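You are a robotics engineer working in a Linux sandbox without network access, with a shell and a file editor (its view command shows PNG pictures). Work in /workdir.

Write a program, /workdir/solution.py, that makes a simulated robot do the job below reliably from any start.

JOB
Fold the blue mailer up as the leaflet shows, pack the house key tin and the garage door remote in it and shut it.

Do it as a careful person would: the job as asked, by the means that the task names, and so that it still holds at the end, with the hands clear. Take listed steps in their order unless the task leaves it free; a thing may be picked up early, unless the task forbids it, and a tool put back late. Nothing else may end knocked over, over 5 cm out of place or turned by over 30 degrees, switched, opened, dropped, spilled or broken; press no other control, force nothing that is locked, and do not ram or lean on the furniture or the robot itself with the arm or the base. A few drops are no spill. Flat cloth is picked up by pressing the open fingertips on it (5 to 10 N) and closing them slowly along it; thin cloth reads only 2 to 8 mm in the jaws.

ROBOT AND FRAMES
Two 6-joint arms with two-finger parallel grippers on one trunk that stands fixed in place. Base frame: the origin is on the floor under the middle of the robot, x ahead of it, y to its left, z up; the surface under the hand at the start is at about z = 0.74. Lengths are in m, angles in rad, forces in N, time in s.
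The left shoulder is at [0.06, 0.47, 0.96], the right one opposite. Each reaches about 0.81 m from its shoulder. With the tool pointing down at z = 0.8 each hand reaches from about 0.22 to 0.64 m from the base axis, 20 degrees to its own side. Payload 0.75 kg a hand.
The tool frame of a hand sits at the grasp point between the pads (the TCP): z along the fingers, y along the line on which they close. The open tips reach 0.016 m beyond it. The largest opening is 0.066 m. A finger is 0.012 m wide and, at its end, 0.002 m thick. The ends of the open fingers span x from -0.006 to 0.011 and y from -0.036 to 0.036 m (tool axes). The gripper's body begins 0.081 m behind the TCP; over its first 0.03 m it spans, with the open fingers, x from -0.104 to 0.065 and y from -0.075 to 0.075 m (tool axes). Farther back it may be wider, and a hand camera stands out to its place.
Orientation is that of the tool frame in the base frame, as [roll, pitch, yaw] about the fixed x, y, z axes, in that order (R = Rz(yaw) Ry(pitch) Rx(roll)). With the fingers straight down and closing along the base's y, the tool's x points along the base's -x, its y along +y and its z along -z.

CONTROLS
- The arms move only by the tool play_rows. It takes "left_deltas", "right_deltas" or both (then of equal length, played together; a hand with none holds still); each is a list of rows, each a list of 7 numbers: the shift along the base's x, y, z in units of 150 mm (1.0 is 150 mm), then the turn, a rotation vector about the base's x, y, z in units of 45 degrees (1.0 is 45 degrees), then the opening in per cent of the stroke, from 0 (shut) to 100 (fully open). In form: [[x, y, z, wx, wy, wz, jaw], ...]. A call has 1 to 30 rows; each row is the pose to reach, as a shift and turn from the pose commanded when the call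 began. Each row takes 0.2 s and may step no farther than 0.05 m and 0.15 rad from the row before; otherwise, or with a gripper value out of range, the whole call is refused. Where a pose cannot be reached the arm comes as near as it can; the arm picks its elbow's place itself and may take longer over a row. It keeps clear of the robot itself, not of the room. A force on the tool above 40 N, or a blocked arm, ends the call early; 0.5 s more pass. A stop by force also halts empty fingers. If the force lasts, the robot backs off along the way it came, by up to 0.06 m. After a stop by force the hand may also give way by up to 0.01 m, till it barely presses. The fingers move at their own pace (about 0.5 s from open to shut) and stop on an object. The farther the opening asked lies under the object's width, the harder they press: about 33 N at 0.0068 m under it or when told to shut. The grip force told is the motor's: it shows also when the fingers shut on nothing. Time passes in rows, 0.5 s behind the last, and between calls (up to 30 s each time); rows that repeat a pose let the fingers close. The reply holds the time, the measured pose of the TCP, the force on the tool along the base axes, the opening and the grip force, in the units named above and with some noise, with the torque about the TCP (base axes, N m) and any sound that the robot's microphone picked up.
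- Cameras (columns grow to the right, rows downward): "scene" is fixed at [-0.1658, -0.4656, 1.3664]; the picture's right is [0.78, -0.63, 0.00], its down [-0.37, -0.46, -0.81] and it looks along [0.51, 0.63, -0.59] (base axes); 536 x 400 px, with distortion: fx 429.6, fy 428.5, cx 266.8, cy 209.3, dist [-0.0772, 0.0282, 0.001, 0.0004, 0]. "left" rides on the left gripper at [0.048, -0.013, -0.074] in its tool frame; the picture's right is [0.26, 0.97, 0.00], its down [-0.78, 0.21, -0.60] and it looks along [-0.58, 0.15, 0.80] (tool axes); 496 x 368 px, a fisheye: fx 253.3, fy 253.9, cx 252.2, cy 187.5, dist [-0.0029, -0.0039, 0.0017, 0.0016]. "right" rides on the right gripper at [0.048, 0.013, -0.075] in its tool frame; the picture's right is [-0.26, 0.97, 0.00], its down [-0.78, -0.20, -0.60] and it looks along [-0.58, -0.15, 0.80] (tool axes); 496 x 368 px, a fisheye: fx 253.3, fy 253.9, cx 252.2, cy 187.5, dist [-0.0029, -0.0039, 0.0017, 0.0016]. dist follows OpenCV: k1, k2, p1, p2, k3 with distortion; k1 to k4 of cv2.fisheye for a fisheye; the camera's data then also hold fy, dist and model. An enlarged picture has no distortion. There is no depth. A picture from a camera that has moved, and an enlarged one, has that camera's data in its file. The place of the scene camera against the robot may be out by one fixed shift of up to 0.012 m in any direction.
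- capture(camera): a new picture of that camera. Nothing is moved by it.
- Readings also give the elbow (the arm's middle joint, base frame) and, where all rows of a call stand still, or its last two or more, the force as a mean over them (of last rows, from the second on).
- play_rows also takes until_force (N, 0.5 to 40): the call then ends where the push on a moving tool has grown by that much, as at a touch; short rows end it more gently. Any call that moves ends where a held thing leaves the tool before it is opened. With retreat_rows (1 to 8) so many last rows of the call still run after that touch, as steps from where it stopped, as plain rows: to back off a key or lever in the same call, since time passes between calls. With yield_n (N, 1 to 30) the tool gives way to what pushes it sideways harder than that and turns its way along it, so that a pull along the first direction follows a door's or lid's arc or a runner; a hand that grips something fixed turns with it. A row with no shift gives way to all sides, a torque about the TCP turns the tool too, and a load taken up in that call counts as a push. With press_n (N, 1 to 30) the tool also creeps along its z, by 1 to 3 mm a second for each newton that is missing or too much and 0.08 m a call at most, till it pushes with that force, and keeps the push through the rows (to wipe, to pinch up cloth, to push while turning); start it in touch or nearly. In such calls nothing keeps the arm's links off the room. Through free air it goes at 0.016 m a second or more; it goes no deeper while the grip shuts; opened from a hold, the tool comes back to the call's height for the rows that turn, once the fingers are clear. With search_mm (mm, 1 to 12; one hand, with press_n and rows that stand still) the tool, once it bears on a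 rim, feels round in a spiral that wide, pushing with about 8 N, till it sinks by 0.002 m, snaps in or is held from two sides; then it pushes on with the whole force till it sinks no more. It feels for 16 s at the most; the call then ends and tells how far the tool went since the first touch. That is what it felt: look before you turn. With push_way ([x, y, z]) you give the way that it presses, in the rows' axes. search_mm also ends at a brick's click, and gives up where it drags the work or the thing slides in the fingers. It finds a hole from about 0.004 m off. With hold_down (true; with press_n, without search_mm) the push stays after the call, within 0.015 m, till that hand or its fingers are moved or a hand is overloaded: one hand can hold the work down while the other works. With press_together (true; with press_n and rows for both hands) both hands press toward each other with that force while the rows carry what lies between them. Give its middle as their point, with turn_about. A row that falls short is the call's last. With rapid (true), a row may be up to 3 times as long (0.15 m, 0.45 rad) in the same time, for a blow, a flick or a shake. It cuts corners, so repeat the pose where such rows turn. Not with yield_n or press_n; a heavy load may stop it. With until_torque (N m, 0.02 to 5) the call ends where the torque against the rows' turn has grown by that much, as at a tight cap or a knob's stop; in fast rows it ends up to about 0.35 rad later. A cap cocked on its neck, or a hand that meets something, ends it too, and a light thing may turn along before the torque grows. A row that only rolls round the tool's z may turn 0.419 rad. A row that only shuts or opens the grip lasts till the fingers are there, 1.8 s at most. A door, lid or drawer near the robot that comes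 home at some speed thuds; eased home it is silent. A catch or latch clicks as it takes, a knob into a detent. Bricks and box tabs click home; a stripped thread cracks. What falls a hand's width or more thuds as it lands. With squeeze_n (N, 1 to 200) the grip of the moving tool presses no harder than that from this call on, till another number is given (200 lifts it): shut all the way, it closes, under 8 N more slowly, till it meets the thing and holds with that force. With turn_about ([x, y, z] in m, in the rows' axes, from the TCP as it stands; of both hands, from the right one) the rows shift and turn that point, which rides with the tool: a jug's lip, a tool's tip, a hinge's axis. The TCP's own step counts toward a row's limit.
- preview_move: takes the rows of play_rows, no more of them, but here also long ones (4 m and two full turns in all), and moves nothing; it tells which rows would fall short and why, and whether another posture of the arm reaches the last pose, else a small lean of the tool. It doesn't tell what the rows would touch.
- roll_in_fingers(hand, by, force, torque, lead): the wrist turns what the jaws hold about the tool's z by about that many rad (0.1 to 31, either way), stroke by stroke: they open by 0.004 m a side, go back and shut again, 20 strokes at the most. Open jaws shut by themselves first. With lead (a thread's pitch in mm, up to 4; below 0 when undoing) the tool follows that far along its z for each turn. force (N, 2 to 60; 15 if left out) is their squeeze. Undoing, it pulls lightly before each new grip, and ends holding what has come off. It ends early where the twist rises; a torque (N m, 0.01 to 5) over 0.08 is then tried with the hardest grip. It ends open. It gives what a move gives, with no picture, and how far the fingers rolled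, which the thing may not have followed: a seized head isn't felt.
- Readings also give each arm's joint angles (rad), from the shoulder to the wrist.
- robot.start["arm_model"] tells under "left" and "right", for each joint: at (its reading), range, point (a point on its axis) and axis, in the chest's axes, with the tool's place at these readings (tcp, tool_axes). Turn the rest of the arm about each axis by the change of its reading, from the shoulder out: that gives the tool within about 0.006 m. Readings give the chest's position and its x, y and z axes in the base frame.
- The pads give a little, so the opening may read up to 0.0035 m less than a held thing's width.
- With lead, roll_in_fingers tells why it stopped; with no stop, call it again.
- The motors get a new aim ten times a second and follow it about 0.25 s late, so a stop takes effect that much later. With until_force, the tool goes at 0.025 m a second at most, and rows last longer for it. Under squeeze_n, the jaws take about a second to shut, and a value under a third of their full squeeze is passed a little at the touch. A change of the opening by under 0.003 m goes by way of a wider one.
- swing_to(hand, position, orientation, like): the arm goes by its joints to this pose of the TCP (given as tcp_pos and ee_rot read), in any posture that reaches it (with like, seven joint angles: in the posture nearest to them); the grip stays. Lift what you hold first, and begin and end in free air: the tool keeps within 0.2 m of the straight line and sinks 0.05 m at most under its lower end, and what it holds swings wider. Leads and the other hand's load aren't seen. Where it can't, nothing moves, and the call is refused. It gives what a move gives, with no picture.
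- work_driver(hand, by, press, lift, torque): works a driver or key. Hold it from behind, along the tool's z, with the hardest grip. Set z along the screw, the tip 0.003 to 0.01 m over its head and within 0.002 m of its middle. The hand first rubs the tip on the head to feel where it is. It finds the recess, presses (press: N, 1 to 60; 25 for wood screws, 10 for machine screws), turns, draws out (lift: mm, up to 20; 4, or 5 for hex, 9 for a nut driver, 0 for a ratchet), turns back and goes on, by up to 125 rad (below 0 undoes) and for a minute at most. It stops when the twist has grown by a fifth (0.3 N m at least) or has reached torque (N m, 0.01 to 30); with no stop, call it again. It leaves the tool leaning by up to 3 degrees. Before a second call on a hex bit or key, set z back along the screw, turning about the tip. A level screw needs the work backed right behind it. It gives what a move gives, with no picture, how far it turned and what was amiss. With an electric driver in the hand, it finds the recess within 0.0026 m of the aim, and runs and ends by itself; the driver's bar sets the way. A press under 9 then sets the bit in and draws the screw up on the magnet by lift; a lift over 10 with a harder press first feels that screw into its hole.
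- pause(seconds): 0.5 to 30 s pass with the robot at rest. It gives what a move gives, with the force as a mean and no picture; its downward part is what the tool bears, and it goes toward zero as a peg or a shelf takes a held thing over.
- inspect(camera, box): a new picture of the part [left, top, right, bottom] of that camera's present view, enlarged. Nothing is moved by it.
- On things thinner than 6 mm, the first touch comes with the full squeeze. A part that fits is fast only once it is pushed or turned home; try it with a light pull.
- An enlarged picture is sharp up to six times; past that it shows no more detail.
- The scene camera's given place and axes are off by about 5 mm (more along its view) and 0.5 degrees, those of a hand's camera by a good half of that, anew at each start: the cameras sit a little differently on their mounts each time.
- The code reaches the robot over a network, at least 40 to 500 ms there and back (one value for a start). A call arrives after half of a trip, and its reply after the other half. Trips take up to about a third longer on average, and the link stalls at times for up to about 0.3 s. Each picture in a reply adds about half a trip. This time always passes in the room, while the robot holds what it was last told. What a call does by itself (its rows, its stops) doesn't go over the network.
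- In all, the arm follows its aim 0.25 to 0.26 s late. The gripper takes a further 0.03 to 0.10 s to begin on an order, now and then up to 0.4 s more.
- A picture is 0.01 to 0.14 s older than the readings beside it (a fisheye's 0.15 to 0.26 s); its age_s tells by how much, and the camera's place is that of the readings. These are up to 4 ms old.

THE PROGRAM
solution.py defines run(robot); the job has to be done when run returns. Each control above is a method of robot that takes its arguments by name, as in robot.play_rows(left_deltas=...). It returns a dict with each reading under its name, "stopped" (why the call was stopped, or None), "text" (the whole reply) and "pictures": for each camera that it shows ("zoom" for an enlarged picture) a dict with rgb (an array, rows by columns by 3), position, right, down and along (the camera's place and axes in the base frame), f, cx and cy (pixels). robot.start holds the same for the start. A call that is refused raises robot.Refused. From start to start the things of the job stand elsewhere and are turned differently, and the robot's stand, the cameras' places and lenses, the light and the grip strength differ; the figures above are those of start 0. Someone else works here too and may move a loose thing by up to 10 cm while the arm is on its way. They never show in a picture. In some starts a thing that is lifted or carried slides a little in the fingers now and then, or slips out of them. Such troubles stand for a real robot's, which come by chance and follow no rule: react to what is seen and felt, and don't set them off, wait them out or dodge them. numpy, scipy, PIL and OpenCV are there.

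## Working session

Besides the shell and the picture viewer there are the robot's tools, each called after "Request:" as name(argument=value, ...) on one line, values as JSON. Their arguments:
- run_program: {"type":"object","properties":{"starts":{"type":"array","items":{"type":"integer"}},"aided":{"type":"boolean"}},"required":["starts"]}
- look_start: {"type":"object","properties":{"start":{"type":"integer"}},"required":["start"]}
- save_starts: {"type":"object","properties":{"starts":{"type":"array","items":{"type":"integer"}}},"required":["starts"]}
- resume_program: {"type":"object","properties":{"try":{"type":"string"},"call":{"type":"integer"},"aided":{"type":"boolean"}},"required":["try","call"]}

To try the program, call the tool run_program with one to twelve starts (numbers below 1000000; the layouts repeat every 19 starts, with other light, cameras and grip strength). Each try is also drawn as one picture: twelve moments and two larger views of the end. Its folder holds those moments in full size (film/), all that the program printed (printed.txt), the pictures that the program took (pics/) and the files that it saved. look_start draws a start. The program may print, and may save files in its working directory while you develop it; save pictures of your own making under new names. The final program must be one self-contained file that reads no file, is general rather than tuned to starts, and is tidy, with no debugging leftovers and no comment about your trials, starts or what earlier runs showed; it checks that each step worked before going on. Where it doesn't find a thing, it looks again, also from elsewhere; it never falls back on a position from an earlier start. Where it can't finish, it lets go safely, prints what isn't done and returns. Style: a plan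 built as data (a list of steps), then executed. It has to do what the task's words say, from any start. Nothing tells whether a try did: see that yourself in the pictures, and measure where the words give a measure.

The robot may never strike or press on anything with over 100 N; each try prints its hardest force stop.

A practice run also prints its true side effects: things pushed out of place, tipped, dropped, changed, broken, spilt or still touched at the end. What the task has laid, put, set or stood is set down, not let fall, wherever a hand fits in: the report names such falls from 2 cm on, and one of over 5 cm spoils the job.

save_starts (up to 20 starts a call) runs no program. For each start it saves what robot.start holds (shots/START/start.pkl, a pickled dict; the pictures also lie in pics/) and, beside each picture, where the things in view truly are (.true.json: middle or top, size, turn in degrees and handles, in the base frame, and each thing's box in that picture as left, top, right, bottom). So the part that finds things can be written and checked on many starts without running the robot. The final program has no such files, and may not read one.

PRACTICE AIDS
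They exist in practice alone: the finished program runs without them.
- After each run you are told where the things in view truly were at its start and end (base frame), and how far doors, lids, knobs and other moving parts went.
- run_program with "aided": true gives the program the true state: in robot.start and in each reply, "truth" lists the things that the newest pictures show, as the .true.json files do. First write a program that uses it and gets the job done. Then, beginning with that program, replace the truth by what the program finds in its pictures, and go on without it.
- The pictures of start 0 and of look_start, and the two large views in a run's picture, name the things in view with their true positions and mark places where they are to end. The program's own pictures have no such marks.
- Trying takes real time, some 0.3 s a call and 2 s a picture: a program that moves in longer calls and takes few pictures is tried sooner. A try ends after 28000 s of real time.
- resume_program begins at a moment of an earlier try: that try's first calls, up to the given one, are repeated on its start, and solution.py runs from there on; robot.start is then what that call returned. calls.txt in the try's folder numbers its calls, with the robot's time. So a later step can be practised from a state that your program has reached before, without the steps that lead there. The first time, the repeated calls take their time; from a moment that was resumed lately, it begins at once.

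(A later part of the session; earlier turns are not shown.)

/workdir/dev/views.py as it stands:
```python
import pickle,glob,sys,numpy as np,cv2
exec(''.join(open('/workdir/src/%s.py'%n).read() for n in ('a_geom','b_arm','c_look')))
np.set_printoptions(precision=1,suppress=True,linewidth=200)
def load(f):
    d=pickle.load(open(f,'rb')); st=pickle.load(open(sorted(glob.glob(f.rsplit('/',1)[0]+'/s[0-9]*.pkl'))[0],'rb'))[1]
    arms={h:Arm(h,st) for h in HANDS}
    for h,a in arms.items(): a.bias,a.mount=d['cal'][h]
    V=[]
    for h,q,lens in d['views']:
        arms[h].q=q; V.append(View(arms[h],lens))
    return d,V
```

```bash
cd /workdir; cat src/c_look.py; cat dev/over.py; cat mk
```

```text
# ---------------------------------------------------------------- pictures

class View:
    """A picture of a hand's camera with the joint readings at which it was taken."""

    def __init__(self, arm, picture):
        p, R = camera_pose(picture)
        R = R @ arm.seat[1].T
        self.arm, self.q, self.lens = arm, arm.inverse(p - R @ arm.seat[0], R, arm.q), picture
        self.rgb = cv2.GaussianBlur(picture["rgb"].astype("f4"), (0, 0), 0.7)
        red, blue = self.rgb[..., 0], self.rgb[..., 2]
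        self.tint = blue - red - 0.1 * (blue + red)
        self.blue = self.tint > 6
        wood = (red - blue > 12 + 0.12 * (red + blue)) & (red > 0.38 * np.percentile(red, 95))
        self.clear = wood | (self.rgb.min(2) > 105) & (self.tint < 0)
        self.votes = cv2.resize(self.blue * np.float32(1) - self.clear, None, fx=0.5, fy=0.5,
                                interpolation=cv2.INTER_AREA)

    def camera(self):
        arm = self.arm
        p, R = arm.forward(self.q + arm.bias)
        return p + R @ (arm.seat[0] + arm.mount[:3]), R @ rodrigues(arm.mount[3:]) @ arm.seat[1]

    def project(self, points):
        p, R = self.camera()
        d, lens = (points - p) @ R, self.lens
        r = np.maximum(np.hypot(d[..., 0], d[..., 1]), 1e-6)
        angle = np.minimum(np.arctan2(r, d[..., 2]), 1.7)
        scale = angle * np.polyval([*lens["dist"][::-1], 1], np.minimum(angle, 1.3) ** 2) / r
        return d[..., :2] * scale[..., None] * (lens["f"], lens["fy"]) + (lens["cx"], lens["cy"])

    def sample(self, image, pixels, outside=0):
        return map_coordinates(image.astype("f4"), [pixels[..., 1], pixels[..., 0]], order=1, cval=outside)

    def flatten(self, image, xs, ys, origin, axes=np.eye(3)):
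        """The image as it lies on the xy plane of the given axes; rows go with x."""
        pixels = self.project(origin + xs[:, None, None] * axes[:, 0] + ys[:, None] * axes[:, 1]).astype("f4")
        return cv2.remap(image.astype("f4"), pixels[..., 0], pixels[..., 1], cv2.INTER_LINEAR)


def rim_samples(step=5.0):
    """Points round each panel on the flat blank: panel, place, outward direction, and whether it is mid-edge."""
    rows = []
    for index, (_, _, _, outline) in enumerate(PANELS.values()):
        corners = np.array(outline, float)
        turn = np.sign(cv2.contourArea(corners.astype("f4"), True))
        for a, b in zip(corners, np.roll(corners, -1, 0)):
            length = np.linalg.norm(b - a)
            n, out = int(np.ceil(length / step)), turn * vec(b[1] - a[1], a[0] - b[0]) / length
            rows += [(index, *(a + (b - a) * k / n), 0, *out, 0, k > 0) for k in range(n)]
    rows = np.array(rows)
    return rows[:, 0].astype(int), rows[:, 1:4], rows[:, 4:7], rows[:, 7] > 0


RIM_PANEL, RIM, RIM_OUT, RIM_MID = rim_samples()
RIM_STARTS = np.flatnonzero(np.diff(RIM_PANEL)) + 1


def rim_points(state):
    """The rim points of both faces in the world, with outward directions. state: x, y, yaw, tilts and folds."""
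    poses = panel_poses(state)
    base = rz(state["yaw"]) @ tilt_of(state)
    R = np.array([base @ poses[name][0] for name in PANELS])[RIM_PANEL]
    t = np.array([base @ poses[name][1] for name in PANELS])[RIM_PANEL] + (state["x"], state["y"], state.get("z", 0))
    under = np.einsum("nij,nj->ni", R, RIM) + t
    return np.array([under, under + R[:, :, 2] * CARD]), np.einsum("nij,nj->ni", R, RIM_OUT)


def silhouette(view, pixels, scale):
    mask = np.zeros([int(n * scale) for n in view.blue.shape], "u1")
    for face in pixels:
        for outline in np.split(((face + 0.5) * scale * 16 - 8).round().astype("i4"), RIM_STARTS):
            cv2.fillPoly(mask, [outline], 1, shift=4)
    return mask


def find_edges(view, state, reach):
    """For rim points that should stand against the background: which, the edge found near them and its normal."""
    points, out = rim_points(state)
    pixels = view.project(points)
    along = view.project(points + np.cross(out, points[1] - points[0]) / CARD) - pixels
    normal = along[..., ::-1] * (1, -1) / np.maximum(np.linalg.norm(along, axis=-1, keepdims=True), 1e-6)
    mask = silhouette(view, pixels, 2)
    covered = lambda by: view.sample(mask, (pixels + normal * by) * 2 + 0.5, 1) > 0.3
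    flip = covered(1.2) | covered(3)
    free = (~flip | ~(covered(-1.2) | covered(-3))) & RIM_MID
    normal[flip] *= -1
    apart = ((pixels - pixels[::-1]) * normal).sum(-1)
    which = np.nonzero(free & (apart >= 0))
    pixels, normal = pixels[which], normal[which]
    steps = np.arange(-reach - 3, reach + 3.1, 0.5)
    line = pixels[:, None] + steps[:, None] * normal[:, None]
    tint = view.sample(view.tint, line)
    inside, outside = view.sample(view.blue, line)[:, :-12], view.sample(view.clear, line)[:, 12:]
    drop = tint[:, 4:-8] - tint[:, 8:-4]
    score = np.where((inside > 0.9) & (outside > 0.9), drop * np.exp(-(steps[6:-6] / reach) ** 2), 0)
    best = np.arange(len(score)), score.argmax(1)
    above_middle = (tint[:, 6:-6] - (tint[:, :-12] + tint[:, 12:]) / 2)[best]
    offset = steps[6:-6][best[1]] + np.clip(above_middle / np.maximum(drop[best] / 2, 1), -1, 1)
    found = score[best] > 0
    return tuple(w[found] for w in which), (pixels + offset[:, None] * normal)[found], normal[found]


def edge_errors(views, state, edges):
    points = rim_points(state)[0]
    return [((view.project(points[which]) - target) * normal).sum(1)
            for view, (which, target, normal) in zip(views, edges)]


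def fit_edges(views, values, spread, apply, reaches):
    """Moves `values` (known to within `spread`) till the outline of apply(values) lies on the edges in the views."""
    x = np.zeros(len(values))
    for reach in reaches:
        edges = [find_edges(view, apply(values + x * spread), reach) for view in views]
        errors = lambda x: np.concatenate(edge_errors(views, apply(values + x * spread), edges))
        r, noise = errors(x), max(0.7, reach / 5)
        J = np.array([errors(x + step) - r for step in np.eye(len(x)) * 0.01]).T * 100
        change = np.zeros(len(x))
        for _ in range(4):
            weight = 0.15 / (noise ** 2 + (r + J @ change) ** 2)
            firmness = J.T @ (J * weight[:, None]) + np.eye(len(x))
            change = -np.linalg.solve(firmness, J.T @ (weight * r) + x)
        x += change
    state = apply(values + x * spread)
    return state, edge_errors(views, state, edges)


def find_blank(views):
    """The rough place of the flat blank, by trying its shape at every turn on a plan view."""
    xs, ys, half = np.arange(0, 800, 5), np.arange(-450, 650, 5), 52
    votes = sum(view.flatten(view.blue * 1.0 - view.clear, xs, ys, UP * CARD) for view in views)
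    best = (-np.inf,)
    for yaw in range(-180, 180, 4):
        shape = np.zeros((2 * half + 1, 2 * half + 1), "f4")
        for outline in np.split(rim_points(dict(x=0, y=0, yaw=yaw))[0][0], RIM_STARTS):
            cv2.fillPoly(shape, [(outline[:, 1::-1] / 5 + half).round().astype("i4")], 1)
        match = cv2.matchTemplate(cv2.copyMakeBorder(votes, *[half] * 4, cv2.BORDER_CONSTANT), shape, cv2.TM_CCORR)
        i, j = np.unravel_index(match.argmax(), match.shape)
        best = max(best, (match[i, j] / shape.sum(), xs[i], ys[j], yaw))
    return dict(x=best[1], y=best[2], yaw=best[3])


def calibrate(arms, views):
    """Fits the encoders' errors, the cameras' seats and the place of the flat blank to the views."""
    def apply(values):
        for k, arm in enumerate(arms):
            arm.bias, arm.mount = values[3 + 12 * k:9 + 12 * k], values[9 + 12 * k:15 + 12 * k]
        return dict(zip(("x", "y", "yaw"), values))

    values = np.zeros(3 + 12 * len(arms))
    apply(values)
    values[:3] = list(find_blank(views).values())
    per_arm = np.r_[np.radians([1.5, 1.5, 1.5, 2.5, 2.5, 2.5]), [4] * 3, [0.006] * 3]
    spread = np.r_[25, 25, 8, np.tile(per_arm, len(arms))]
    return fit_edges(views, values, spread, apply, (45, 40, 30, 22, 15, 10, 6, 4, 3, 3))


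def descend(cost, size, steps):
    """A pattern search from zero, one value at a time."""
    x = np.zeros(size)
    best = cost(x)
    for step in steps:
        for _ in range(8):
            before = best
            for move in np.r_[np.eye(size), -np.eye(size)] * step:
                if (tried := cost(x + move)) < best:
                    x, best = x + move, tried
            if best == before:
                break
    return x, best


def joined(patches, region):
    """The patches that reach into the region."""
    labels = cv2.connectedComponents(patches.astype("u1"))[1]
    return np.isin(labels, np.unique(labels[patches & region]))


def misfit(views, state):
    """The share of the mailer's area in the views that the model gets wrong."""
    wrong = right = 0
    for view in views:
        mask = silhouette(view, view.project(rim_points(state)[0]), 1) > 0
        wrong += (mask & joined(view.clear, ~mask)).sum() + (~mask & joined(view.blue, mask)).sum()
        right += (mask & view.blue).sum()
    return (wrong + 1) / (wrong + right + 1)


def fit_mailer(views, expected, spreads):
    """The mailer's state in the views. spreads: how far each value may be off the expected one."""
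    loose = [key for key in spreads if spreads[key] >= 5]
    moved = lambda x: {**expected, **{k: expected.get(k, 0) + spreads[k] * v for k, v in zip(loose, x)}}

    def cost(x):
        points = rim_points(moved(x))[0]
        return 12 * np.log1p(x ** 2).sum() - sum(view.votes[silhouette(view, view.project(points), 0.5) > 0].sum()
                                                 for view in views)

    rough = moved(descend(cost, len(loose), (1.5, 0.7, 0.3, 0.12))[0])
    return fit_edges(views, vec(*[rough.get(key, 0) for key in spreads]), vec(*spreads.values()),
                     lambda values: {**expected, **dict(zip(spreads, values))}, (14, 9, 5, 3))[0]


# ---------------------------------------------------------------- the things to pack

TIN, REMOTE = "house key tin", "garage door remote"
SIZES = {TIN: (82.0, 50.0), REMOTE: (72.0, 44.0)}
THICK = 16.0


def draw_top(name, pitch):
    """The shades of a thing's matt top at `pitch` mm a pixel, with the places of its rows (lengthwise) and columns."""
    length, width = SIZES[name]
    top = np.full((int(length * 4), int(width * 4)), 1 if name == TIN else 0.3, "f4")
    at = lambda along, across: (int((across + width / 2) * 4), int((along + length / 2) * 4))
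    patch = lambda a, b, shade: cv2.rectangle(top, at(*a), at(*b), shade, -1)
    if name == TIN:
        patch((-28.5, -13.5), (28.5, -7), 0.62)
        cv2.circle(top, at(-12.5, 7), 26, 0.25, 10)
        for a, b in (((-6, 5.2), (21, 8.8)), ((11, 0), (13.5, 6)), ((16, 1.5), (19, 6))):
            patch(a, b, 0.25)
    else:
        patch((-28.5, -15), (1.5, 15), 0.8)
        patch((6, -2), (29, 2), 0.6)
    rim = 15 if name == TIN else 6
    xs, ys = (np.arange(-(n := (size - rim) // (2 * pitch)), n + 1) * pitch for size in (length, width))
    top = cv2.GaussianBlur(top, (0, 0), 2 * pitch + 1)
    return map_coordinates(top, np.meshgrid((xs + length / 2) * 4, (ys + width / 2) * 4, indexing="ij")), xs, ys


def fit_thing(view, name, middle, axes, shifts, turns):
    """Moves a thing's top along and about its own axes, by about the given spreads, till it matches the picture."""
    top, xs, ys = draw_top(name, 1)
    grey, spreads = np.log(view.rgb[..., :2].mean(2) + 10), np.r_[shifts, np.radians(turns)]
    pose = lambda x: (middle + axes @ (x * spreads)[:3], axes @ rodrigues((x * spreads)[3:]))

    def pattern(image, blur):
        values = (cv2.GaussianBlur(image, (0, 0), blur) - cv2.GaussianBlur(image, (0, 0), 2.5 * blur)).ravel()
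        return values / (np.linalg.norm(values) + 1e-6)

    x = np.zeros(6)
    for blur in np.repeat((3, 2, 1.4), 5):
        errors = lambda x: pattern(view.flatten(grey, xs, ys, *pose(x)), blur) - pattern(np.log(top), blur)
        r = errors(x)
        J = np.array([errors(x + step) - r for step in np.eye(6) * 0.1]).T * 10
        x -= np.linalg.solve(J.T @ J + 0.005 * np.eye(6), J.T @ r + 0.005 * x)
    return 1 - (errors(x) ** 2).sum() / 2, *pose(x)


def find_thing(view, name, middle, reach, axes=np.eye(3)):
    """The best match (score, middle, axes) for a thing's top in the xy plane of `axes`, within `reach` of `middle`."""
    top, grid = draw_top(name, 2)[0], np.arange(-reach - 46, reach + 47, 2.0)
    flat = view.flatten(cv2.GaussianBlur(view.rgb[..., :2].mean(2), (0, 0), 0.7), grid, grid, middle, axes)
    centre, matches = (len(grid) - 1) / 2, []
    for yaw in range(0, 360, 6):
        turned = cv2.warpAffine(flat, cv2.getRotationMatrix2D((centre, centre), -yaw, 1), flat.shape)
        match = cv2.matchTemplate(turned, top, cv2.TM_CCOEFF_NORMED)
        match[cv2.matchTemplate(turned, top, cv2.TM_CCOEFF) < 25 * top.var() * top.size] = 0
        place = np.unravel_index(match.argmax(), match.shape)
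        offset = (place + (np.array(top.shape) - 1) / 2 - centre) * 2
        matches.append((match[place], middle + axes @ rz(yaw) @ vec(*offset, 0), axes @ rz(yaw)))
    matches.sort(key=lambda match: -match[0])
    return max((fit_thing(view, name, p, R, (4, 4, 1), (0, 0, 5)) for _, p, R in matches[:4]), key=lambda m: m[0])


# ---------------------------------------------------------------- development overlay
import pickle,json,sys,glob,copy,traceback
np.set_printoptions(precision=0,suppress=True,linewidth=200)
def tname(n): return n[12:].replace(' wall top',' top').replace(' wall','').replace('lid wing','wing').replace('tuck ','')
def short(n): return ''.join(w[0] for w in n.split()).upper() if ' ' in n else n
def caller():
    f=sys._getframe(2)
    while f.f_code.co_name in ('look','look_round','play','go','move','swing','together','jaws','press','take','pause','rise','touch_down','bring'): f=f.f_back
    return f.f_code.co_name
class Spy:
    def __init__(s,r): s.r=r; s.n=0; s.start=r.start; s.Refused=r.Refused; s.truth={}; s.t=0
    def __getattr__(s,k):
        def call(**a):
            s.n+=1; s.last=k; r=getattr(s.r,k)(**a); s.t=r.get('t',s.t)
            for t in r.get('truth') or []: s.truth[t['name']]=t
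            for w in ('click','thud','crack'):
                if w in r.get('text',''): LOG('   sound #%d %s'%(s.n,w))
            if r.get('stopped'): LOG('   stop #%d %s'%(s.n,r['stopped'][:110]))
            return r
        return call
class Stop(Exception): pass
def LOG(*a): print(*a,file=open('dev.txt','a'))
class Dev(Job):
    gauge=np.zeros(3); k=0; dry=False
    def take(s,r):
        Job.take(s,r)
        if not s.dry: open('log.txt','a').write(json.dumps(dict(n=s.robot.n,by=caller(),**{h:dict(at=list(s.at(h).round(1)),lag=list(s.lag(h).round(1)),F=list((s.frame.R.T@a.force).round()),gap=round(a.gap,1),q=list(np.degrees(a.q).round(1))) for h,a in s.arms.items()}),default=float)+'\n')
        if not s.dry and caller() in EACH and s.robot.last=='play_rows': s.zoom(caller(),110)
        return r
    def true(s):
        T={tname(n):t['now'] for n,t in s.robot.truth.items() if 'now' in t and 'mailer' in n}; t=s.robot.truth.get('blue mailer')
        if t: T.update(x=t['centre'][0]*1000+s.gauge[0],y=t['centre'][1]*1000+s.gauge[1],yaw=wrap(t['yaw']+90)+s.gauge[2],tilt=t['tilt'])
        return T
    def picture(s,hand):
        v=Job.picture(s,hand); s.views=getattr(s,'views',[])[-3:]+[v]; return v
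    def keep(s,tag,views,**more):
        s.k+=1; pickle.dump(dict(views=[(v.arm.name,v.q,v.lens) for v in views],cal={h:(a.bias,a.mount) for h,a in s.arms.items()},truth=s.true(),things=dict(s.robot.truth),**more),open('v%03d_%s.pkl'%(s.k,tag),'wb'))
    def look(s,movers=(),target=(0,0,30),folds=None,cameras=HANDS,tilted=False,instead=None):
        s.who=caller(); s.robot.truth={}
        if s.dry:
            s.state.update({n:a for n,(a,_) in (folds or {}).items()},z=12*tilted,roll=0,pitch=0)
            if movers: s.swing({h:[s.outlook(h,target)] for h in movers},WORLD)
            return
        Job.look(s,movers,target,folds,cameras,tilted,instead)
    def survey(s):
        if s.dry: s.aside(*HANDS); return s.believe(dict(zip(('x','y','yaw'),s.robot.r.place)))
        Job.survey(s); T=s.true()
        if 'x' in T: s.gauge=np.array([s.state[k]-T[k] for k in ('x','y','yaw')])
        LOG('gauge',s.gauge,*[np.degrees(a.bias) for a in s.arms.values()])
    def see_thing(s,hand,name,middle,reach):
        if s.dry: return (vec(443,358,16),157) if name==TIN else (vec(381,-262,16),-5)
        s.robot.truth={}; r=Job.see_thing(s,hand,name,middle,reach); t=s.robot.truth.get(name); s.keep('thing',s.views[-1:],name=name,middle=middle,reach=reach)
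        LOG('#%d v%d'%(s.robot.n,s.k),name[:5],r and (s.frame.local(r[0])[:2] if reach<50 else r[0][:2]),r and t and ('err',r[0][:2]-np.array(t['centre'][:2])*1000-s.gauge[:2],round(wrap(np.degrees(0)+r[1]-t['yaw'])),'tilt',t['tilt'])); return r
    def in_hand(s,name):
        if s.dry: return vec(0,0,5)
        s.robot.truth={}; r=Job.in_hand(s,name); t=s.robot.truth.get(name); s.keep('held',s.views[-1:],name=name); tip,R=s.arms[FETCHER[name]].tip()
        LOG('#%d v%d held'%(s.robot.n,s.k),r,t and ('true',(np.array(t['centre'])*1000-TABLE+s.gauge*(1,1,0)-tip)@R+(0,0,8),t['tilt'])); return r
    def zoom(s,tag,rad=150):
        if s.dry or not ZOOM: return
        c=s.robot.start['pictures']['scene']; P=(s.frame.world((20,0,50))+TABLE)/1000-c['position']; d=P@np.array([c['right'],c['down'],c['along']]).T
        uv=d[:2]/d[2]*c['f']+(c['cx'],c['cy']); k=c['f']*rad/1000/np.linalg.norm(P); s.robot.truth={}
        r=s.robot.inspect(camera='scene',box=[int(x) for x in (max(0,uv[0]-k*1.33),max(0,uv[1]-k),min(536,uv[0]+k*1.33),min(400,uv[1]+k))])
        cv2.imwrite('z%03d_%s.png'%(s.robot.n,tag),r['pictures']['zoom']['rgb'][...,::-1]); T=s.true()
        new={k:v for k,v in T.items() if k in PANELS and abs(v-getattr(s,'told',{}).get(k,0))>2.5}; s.told={**getattr(s,'told',{}),**new}
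        if new or not tag in EACH: LOG('#%d TRUE %s'%(s.robot.n,tag),' '.join('%s=%.0f'%(short(k),v) for k,v in sorted(new.items())))
_fit=fit_mailer
def fit_mailer(views,expected,spreads):
    st=_fit(views,expected,spreads); s=JOB; T=s.true(); s.keep(s.who,views,expected=dict(expected),spreads=spreads,state=st)
    big=lambda k:k in T and abs(st[k]-T[k])>(3 if k in ('x','y') else 1.5 if k=='yaw' else 5)
    LOG('#%d v%d %s m%.2f'%(s.robot.n,s.k,s.who,misfit(views,st)),' '.join('%s%.0f'%(short(k)+'=' if k not in ('x','y','yaw') else '',st[k])+('(%.0f)'%T[k] if big(k) else '') for k in spreads if spreads[k]>=5 or big(k) and abs(st[k]-T[k])>8))
    return st
import os
VAR=int((re.findall(r'start(\d+)',os.getcwd()) or [0])[-1])
ENDS=(4,5,7,9,10,13,14); ONCE=(14,); EACH=(); ZOOM=True; RESUME=None; STOP=99
_run=run
def wrapped(i,step):
    def f(job,*a):
        if not job.dry:
            job.pause(0.5); job.at_step=i
            pickle.dump((job.robot.n,job.robot.start,{k:v for k,v in job.__dict__.items() if k not in ('robot','arms','views','frame')},{h:x.__dict__ for h,x in job.arms.items()}),open('s%02d.pkl'%i,'wb'))
            LOG('== %d %s #%d t%.0f'%(i,step.__name__,job.robot.n,job.robot.t))
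        else: print('==',i,step.__name__)
        try: getattr(job,step.__name__)(*a)
        except Exception as e:
            LOG('!!',repr(e)[:160],[(x.name,x.lineno) for x in traceback.extract_tb(e.__traceback__)][1:4]); job.zoom('fail%d'%i)
            if i in ONCE and not job.dry: job.withdraw(); raise Stop()
            raise
        if i in ENDS: job.zoom('end%d'%i)
    return f
def run(robot):
    global JOB,Job_,PLAN
    spy=Spy(robot); first=0; dry=type(robot).__name__=='Mock'
    if RESUME and not dry:
        first=RESUME[1]; spy.n,spy.start,d,arms=pickle.load(open(glob.glob('/workdir/runs/%s/s%02d.pkl'%RESUME)[0],'rb'))
    JOB=Dev(spy); JOB.dry=dry
    if dry: robot.dry=JOB; JOB.dry_setup=robot.setup(JOB,globals())
    elif RESUME:
        JOB.__dict__.update(d); JOB.believe({})
        for h,a in JOB.arms.items(): a.__dict__.update(arms[h])
    PLAN=[(t,wrapped(i,f),*a) for i,(t,f,*a) in enumerate(PLAN)][first:STOP]
    _run.__globals__['make_job']=lambda r:JOB
    src=_run.__code__.replace(co_names=tuple('make_job' if n=='Job' else n for n in _run.__code__.co_names))
    try: type(_run)(src,globals())(spy)
    except Stop: pass
    if not dry: print('t',spy.t)
#!/bin/bash
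# mk [python lines] : development solution.py ; mk final : the real one
cd /workdir; cat src/a_geom.py src/b_arm.py src/c_look.py src/d_job.py > solution.py
[ "$1" = final ] || { cat dev/over.py; printf '%s\n' "$@"; } >> solution.py
```

```bash
cd /workdir; ls dev; cat dev/tc.py dev/lg.py dev/see.py dev/sum.py
```

```text
cal.py
cal2.py
cal3.py
dbg.py
dry.py
dry1.py
e1.py
e2.py
e3.py
e4.py
e5.py
e6.py
e7.py
e8.py
e9.py
fitplay.py
hyp.py
kin.py
lg.py
lib0.py
lib1.py
lid.py
mont.py
old
ortho.py
over.py
p1.py
p2.py
p3.py
p4.py
pnp.py
pose.py
prim.py
q1.py
q2.py
q3.py
s1.py
see.py
sel.py
sum.py
t.py
tc.py
views.py
walls.py
walls_old.py
x.py
"""tc.py RUN key.. : true angles at each saved view"""
import sys,glob,pickle
for r in sorted(glob.glob('/workdir/runs/'+sys.argv[1])):
    out=[]
    for f in sorted(glob.glob(r+'/v*.pkl')):
        T=pickle.load(open(f,'rb'))['truth']
        if any(abs(T.get(k,0))>5 for k in sys.argv[2:]): out.append(f.split('/')[-1][2:4]+f.split('_')[-1][:4]+':'+'/'.join('%.1f'%T.get(k,0) for k in sys.argv[2:]))
    print(r.split('/')[-1],*out)
"""lg.py RUN a b [hand]: the per-call log"""
import sys,json,glob
run,a,b=sys.argv[1],int(sys.argv[2]),int(sys.argv[3]); hs=sys.argv[4:] or ['left','right']
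f=lambda x:' '.join('%.0f'%v for v in x)
for l in open(glob.glob('/workdir/runs/%s/log.txt'%run)[0]):
    d=json.loads(l)
    if a<=d['n']<=b: print(d['n'],d['by'],*['| %s %s lag %s F %s g%.1f'%(h[0],f(d[h]['at']),f(d[h]['lag']),f(d[h]['F']),d[h]['gap']) for h in hs])
"""see.py RUN n n n : the model over the saved views"""
exec(open('/workdir/dev/views.py').read())
ims=[]
for a in sys.argv[1:]:
    if 'start' in a: run=a; continue
    d,V=load(glob.glob('/workdir/runs/%s/v%03d_*.pkl'%(run,int(a)))[0])
    for v in V:
        im=(v.lens['rgb'][...,::-1]).copy()
        if 'state' in d:
            px=v.project(rim_points(d['state'])[0]); m=silhouette(v,px,1)>0
            im[m&v.clear]=im[m&v.clear]//2+np.array([0,0,127],'u1'); im[~m&v.blue]=im[~m&v.blue]//2+np.array([0,127,0],'u1')
            for o in np.split(px[0],RIM_STARTS): cv2.polylines(im,[o.round().astype('i4')],True,(0,255,255),1)
        ims.append(im)
c=min(3,len(ims)) if len(ims)!=4 else 2
ims+=[ims[0]*0]*(-len(ims)%c)
cv2.imwrite('/workdir/pics/m0.png',np.vstack([np.hstack(ims[i:i+c]) for i in range(0,len(ims),c)]))
"""sum.py RUN : one short block per start"""
import sys,glob,re
for f in sorted(glob.glob('/workdir/runs/%s_*/dev.txt'%sys.argv[1])):
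    out=[]
    for l in open(f):
        l=l.strip()
        if l.startswith('=='): p=l.split(); out.append('|%s%s'%(p[1],p[3] if len(sys.argv)>2 else ''))
        elif l.startswith('!!'): out.append(re.sub(r"Trouble|\[.*","",l)[:90])
        elif 'TRUE end' in l or 'TRUE fail' in l: out+=l.split()[3:]
        elif l.startswith('sound'): out.append('<'+l.split()[2]+'>')
        elif l.startswith('stop'): out.append('<'+l[:50]+'>')
        elif 'None None' in l: out.append('<unseen>')
        elif (m:=re.search(r' m(0\.[1-9]\d|1\.\d\d)',l)): out.append('<m%s@%s>'%(m.group(1),l.split()[1]))
    print(f.split('/')[-2],' '.join(out))
```

```bash
cd /workdir; for s in 1 16 5 2; do echo "--- $s"; sed -n '/== 5/,/== 9/p' runs/068_start$s/dev.txt; done; nproc
```

```text
--- 1
== 5 fold_ear #131 t277
#139 v12 hold m0.01 378 15 -10
#149 v13 fold_ear m0.01 375 13 -10 back=88
#149 v14 fold_ear m0.01 375 13 -10 back=88 LBE=54(99)
#150 TRUE end5 front=90 LBE=99
== 6 fold_ear #151 t310
#160 v15 fold_ear m0.01 376 11 -10 front=91
#160 v16 fold_ear m0.01 376 11 -10 front=92 LFE=53(74)
== 7 fold_ear #161 t329
#167 v17 hold m0.02 376 11 -10
#171 v18 hold m0.02 376 11 -10
#181 v19 hold m0.01 376 24 5
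#191 v20 fold_ear m0.01 377 26 5 back=87 RBE=100(51)
#191 v21 fold_ear m0.01 377 26 5 back=87 RBE=55
#192 TRUE end7 LFE=73 lid=-59 RBE=51
== 8 fold_ear #193 t373
#202 v22 fold_ear m0.01 379 26 6 front=89 RBE=100(51)
#202 v23 fold_ear m0.01 379 26 6 front=91 RFE=63(76) RBE=100(51)
== 9 fold_side #203 t393
--- 16
== 5 fold_ear #172 t382
#180 v19 hold m0.01 379 15 -11
#190 v20 fold_ear m0.01 377 12 -11 back=87 LBE=100(53)
#190 v21 fold_ear m0.01 377 12 -11 back=87 LBE=57
#191 TRUE end5 front=91 LBE=53
== 6 fold_ear #192 t420
#201 v22 fold_ear m0.01 378 12 -11 front=93 LBE=100(53)
#201 v23 fold_ear m0.01 378 12 -11 front=92 LFE=56(77) LBE=100(53)
== 7 fold_ear #202 t442
#208 v24 hold m0.02 379 12 -11 LBE=100(53)
#212 v25 hold m0.02 378 13 -11 LBE=100(53)
#222 v26 hold m0.02 375 23 5 LBE=100(53)
#232 v27 fold_ear m0.02 374 23 5 back=85 LBE=99(53)
#232 v28 fold_ear m0.02 374 22 5 back=85 LBE=99(53) RBE=55(99)
#233 TRUE end7 LFE=77 RBE=99
== 8 fold_ear #234 t493
#243 v29 fold_ear m0.03 377 24 5 front=90 LBE=99(53)
#243 v30 fold_ear m0.03 377 24 5 front=90 LBE=99(53) RFE=53(77)
== 9 fold_side #244 t516
--- 5
== 5 fold_ear #147 t347
#155 v15 hold m0.02 378 17 -10 LBE=-30(-16) RBE=-30(-16)
#165 v16 fold_ear m0.02 375 12 -10 back=85 RBE=-28(-16)
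#165 v17 fold_ear m0.02 375 12 -10 back=85 LBE=57(99) RBE=-28(-16)
#166 TRUE end5 front=90 LBE=99
== 6 fold_ear #167 t386
#176 v18 fold_ear m0.01 376 10 -10 front=90 RBE=-27(-16)
#176 v19 fold_ear m0.01 376 10 -10 front=93 LFE=67(76) RBE=-27(-16)
== 7 fold_ear #177 t410
#183 v20 hold m0.02 376 10 -10
#187 v21 hold m0.02 377 11 -10
#197 v22 hold m0.01 378 22 5
#207 v23 fold_ear m0.01 378 26 6 back=85 RBE=100(53)
#207 v24 fold_ear m0.01 378 26 6 back=85 RBE=54
#208 TRUE end7 LFE=75 lid=-57 RBE=53
== 8 fold_ear #209 t464
#218 v25 fold_ear m0.01 381 25 6 front=90 RFE=75(-35) RBE=100(53)
#218 v26 fold_ear m0.01 381 25 6 front=90 RFE=9(-35) RBE=100(53)
== 9 fold_side #219 t487
--- 2
== 5 fold_ear #143 t333
#151 v13 hold m0.02 379 17 -10 LBE=-28(-18) RBE=-28(-16)
#161 v14 fold_ear m0.02 376 17 -10 back=81 RBE=-26(-16)
#161 v15 fold_ear m0.02 376 17 -10 back=81 LBE=59(99) RBE=-26(-16)
#162 TRUE end5 back=82 front=90 LBE=99 lid=-56
== 6 fold_ear #163 t372
#172 v16 fold_ear m0.02 378 15 -11 front=95(90) RBE=-24(-16)
#172 v17 fold_ear m0.02 378 15 -11 front=95(90) LFE=45(77) RBE=-24(-16)
== 7 fold_ear #173 t394
#179 v18 hold m0.02 379 15 -11 front=96(87)
#183 v19 hold m0.02 378 15 -11 front=96(87)
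#193 v20 hold m0.01 376 24 4
#203 v21 fold_ear m0.01 375 27 5 back=84 RBE=100(51)
#203 v22 fold_ear m0.01 375 27 5 back=84 RBE=55
#204 TRUE end7 back=85 LFE=77 RBE=51
== 8 fold_ear #205 t447
#214 v23 fold_ear m0.01 379 27 6 front=91 RBE=100(51)
#214 v24 fold_ear m0.01 379 27 6 front=90 RFE=30(77) RBE=100(51)
== 9 fold_side #215 t469
2
```

```bash
cd /workdir; python3 dev/tc.py '068_start*' back "left back ear" "right back ear" | cut -c1-700
```

```text
068_start1 11back:88.0/0.0/-28.9 12hold:86.2/-28.9/-28.9 13ear.:88.2/98.8/-28.9 14ear.:88.2/98.8/-28.9 15ear.:87.7/98.8/-28.9 16ear.:87.7/98.8/-28.9 17hold:0.0/98.8/-28.9 18hold:87.6/98.8/-28.9 19hold:85.2/98.8/0.0 20ear.:88.3/98.7/50.7 21ear.:88.3/98.7/50.7 22ear.:86.3/98.6/50.6 23ear.:86.3/98.6/50.6 24side:64.8/98.5/89.2 25hold:0.0/98.5/89.2 26hold:64.8/98.5/89.2 27hold:64.8/98.5/89.2 28side:64.9/89.6/89.2 29sett:0.0/89.6/89.1 30thin:64.9/0.0/89.1 31thin:64.9/89.6/89.1 32pack:64.9/0.0/89.1 33held:64.9/89.6/89.1 34pack:0.0/89.6/89.1 35thin:0.0/89.6/89.1 36sett:0.0/89.6/89.1 37thin:64.9/89.6/0.0 38thin:0.0/89.6/89.1 39pack:64.9/89.6/0.0 40held:64.9/89.6/89.1 41pack:0.0/89.6/89.1 42thin:0.0/8
068_start11 14back:88.7/0.0/-31.2 15hold:86.8/-31.2/-31.2 16ear.:76.6/75.8/-30.8 17ear.:76.6/75.8/-30.8 18ear.:76.6/75.8/-30.8 19ear.:76.6/75.8/-30.8 20hold:0.0/75.8/-30.8 21hold:76.6/75.8/-30.8 22hold:77.2/75.8/-29.4 23ear.:89.3/75.7/98.7 24ear.:89.3/75.7/98.7 25ear.:89.1/75.7/98.6 26ear.:89.1/75.7/98.6 27side:87.3/75.6/0.0 28hold:0.0/75.6/89.4 29hold:87.3/75.6/89.4 30hold:87.2/75.6/89.4 31side:85.4/0.0/89.3 32sett:0.0/89.3/89.3 33thin:85.4/0.0/89.3 34thin:85.4/0.0/89.3 35pack:85.4/0.0/89.3 36held:85.4/0.0/89.3 37pack:0.0/89.3/89.3 38thin:0.0/89.3/89.3 39sett:0.0/89.3/89.3 40thin:85.4/89.3/0.0 41thin:0.0/89.3/0.0 42pack:85.4/89.3/0.0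 43held:85.4/89.3/0.0 44pack:0.0/89.3/89.3 45thin:0.0/89.3
068_start14 14back:84.6/0.0/-15.8 15hold:81.5/-16.3/-15.8 16ear.:71.7/72.0/-15.7 17ear.:71.7/72.0/-15.7 18ear.:71.7/72.0/-15.7 19ear.:71.7/72.0/-15.7 20hold:0.0/72.0/-15.7 21hold:71.7/72.0/-15.7 22hold:72.3/72.0/-15.7 23ear.:84.8/71.9/98.8 24ear.:84.8/71.9/98.8 25ear.:83.5/71.9/98.7 26ear.:83.5/71.9/98.7 27side:82.8/71.8/0.0 28hold:0.0/71.8/89.3 29hold:82.8/71.8/89.3 30hold:82.8/71.8/89.3 31side:82.7/0.0/89.3 32sett:0.0/89.3/89.3 33thin:82.7/0.0/89.3 34thin:82.7/0.0/89.3 35pack:82.7/0.0/89.3 36held:82.7/89.3/89.3 37pack:0.0/89.3/89.3 38thin:0.0/89.3/89.3 39sett:0.0/89.3/89.3 40thin:82.7/89.3/0.0 41thin:0.0/89.3/89.3 42pack:82.7/89.3/0.0 43held:82.7/89.3/0.0 44pack:0.0/89.3/89.3 45thin:0.0/89
068_start16 18back:87.2/0.0/-26.6 19hold:85.7/-26.6/-26.6 20ear.:87.4/53.1/-26.6 21ear.:87.4/53.1/-26.6 22ear.:87.0/53.1/-26.6 23ear.:87.0/53.1/-26.6 24hold:0.0/53.1/-26.6 25hold:87.0/53.1/-26.6 26hold:84.9/53.0/-26.5 27ear.:86.4/53.0/98.7 28ear.:86.4/53.0/98.7 29ear.:84.6/52.9/98.6 30ear.:84.6/52.9/98.6 31side:84.7/52.9/0.0 32hold:0.0/52.9/89.3 33hold:84.7/52.9/89.3 34hold:84.8/52.9/89.4 35side:88.5/91.5/89.4 36side:88.5/91.5/89.4 37hold:0.0/91.5/0.0 38hold:88.5/91.5/0.0 39hold:88.4/91.2/0.0 40side:91.3/53.9/0.0 41side:91.3/53.9/0.0
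068_start2 12back:84.9/0.0/-15.8 13hold:82.7/-18.3/-15.8 14ear.:82.1/98.7/-15.7 15ear.:82.1/98.7/-15.7 16ear.:81.8/98.6/-15.7 17ear.:81.8/98.6/-15.7 18hold:0.0/98.6/-15.7 19hold:81.8/98.6/-15.7 20hold:80.5/98.6/-15.7 21ear.:85.1/98.5/50.6 22ear.:85.1/98.5/50.6 23ear.:83.1/98.5/50.6 24ear.:83.1/98.5/50.6 25side:64.0/98.4/89.1 26hold:0.0/98.4/89.1 27hold:64.0/98.4/89.1 28hold:64.0/98.4/89.2 29side:64.0/89.5/89.1 30sett:0.0/89.5/89.1 31thin:64.0/0.0/89.1 32thin:64.0/0.0/89.1 33pack:64.0/0.0/89.1 34held:64.0/89.5/89.1 35pack:0.0/89.5/89.1 36thin:0.0/89.5/89.1 37sett:0.0/89.5/89.1 38thin:64.0/89.5/0.0 39thin:0.0/89.5/0.0 40pack:0.0/89.5/0.0 41held:64.0/89.5/89.1 42pack:0.0/89.5/89.1 43thin:0.0/89
068_start5 14back:84.7/0.0/-15.8 15hold:82.8/-16.5/-15.8 16ear.:84.7/98.8/-15.8 17ear.:84.7/98.8/-15.8 18ear.:84.3/98.8/-15.8 19ear.:84.3/98.8/-15.8 20hold:0.0/98.8/-15.7 21hold:84.3/98.8/-15.7 22hold:82.4/98.8/-15.7 23ear.:84.9/98.7/52.6 24ear.:84.9/98.7/52.6 25ear.:83.8/98.7/52.6 26ear.:83.8/98.7/52.6 27side:64.7/98.5/88.9 28hold:0.0/98.5/88.9 29hold:64.7/98.5/88.9 30hold:64.7/98.5/88.9 31side:64.7/89.6/88.9 32side:64.7/89.6/88.9 33side:64.7/89.6/88.9 34hold:0.0/89.6/88.8 35hold:64.7/0.0/88.8 36hold:64.7/89.6/88.9 37hold:64.7/89.6/88.9 38hold:64.7/89.6/88.9
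068_start7 18back:89.1/0.0/-32.1 19hold:85.5/-32.1/-32.1 20ear.:87.3/98.5/-32.1 21ear.:87.3/98.5/-32.1 22ear.:87.3/98.4/-32.1 23ear.:87.3/98.4/-32.1 24hold:0.0/98.4/-32.1 25hold:87.3/98.4/-32.1 26hold:85.2/98.4/0.0 27ear.:89.1/98.3/98.5 28ear.:89.1/98.3/98.5 29ear.:87.9/98.3/98.5 30ear.:87.9/98.3/98.5 31side:87.1/98.2/0.0 32hold:0.0/98.2/89.4 33hold:87.1/98.2/89.4 34hold:87.0/98.2/89.4 35side:86.9/0.0/89.4 36sett:0.0/89.3/89.3 37thin:86.9/0.0/89.3 38thin:86.9/0.0/89.3 39thin:86.9/0.0/89.3 40thin:86.9/0.0/89.3 41pack:86.9/0.0/89.3 42held:86.9/0.0/89.3 43pack:0.0/89.3/89.3 44thin:0.0/89.3/89.3 45sett:0.0/89.3/89.3 46thin:86.9/89.3/0.0 47thin:0.0/89.3/0.0 48pack:86.9/89.3/0.0 49held:86.9/89.3/0
068_start9 14back:88.9/0.0/-31.9 15hold:86.5/-31.9/-31.9 16ear.:89.1/98.3/-31.9 17ear.:89.1/98.3/-31.9 18ear.:89.0/98.3/-31.8 19ear.:89.0/98.3/-31.8 20hold:0.0/98.3/-31.8 21hold:88.9/98.3/-31.8 22hold:85.8/98.2/-31.8 23ear.:89.3/98.2/55.4 24ear.:89.3/98.2/55.4 25ear.:89.1/98.1/55.4 26ear.:89.1/98.1/55.4 27side:67.6/98.0/89.2 28hold:0.0/98.0/89.2 29hold:67.6/98.0/89.2 30hold:67.7/98.0/89.2 31side:67.5/89.3/89.2 32sett:0.0/89.3/89.2 33thin:67.5/0.0/89.2 34thin:67.5/0.0/89.2 35thin:67.5/0.0/89.2 36pack:67.5/0.0/89.2 37held:67.5/89.3/89.2 38pack:0.0/89.3/89.2 39thin:0.0/89.3/89.2 40sett:0.0/89.3/89.2 41thin:67.5/89.3/0.0 42thin:0.0/89.3/0.0 43pack:0.0/89.3/0.0 44held:67.5/89.3/89.2 45pack:0.0/89
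```

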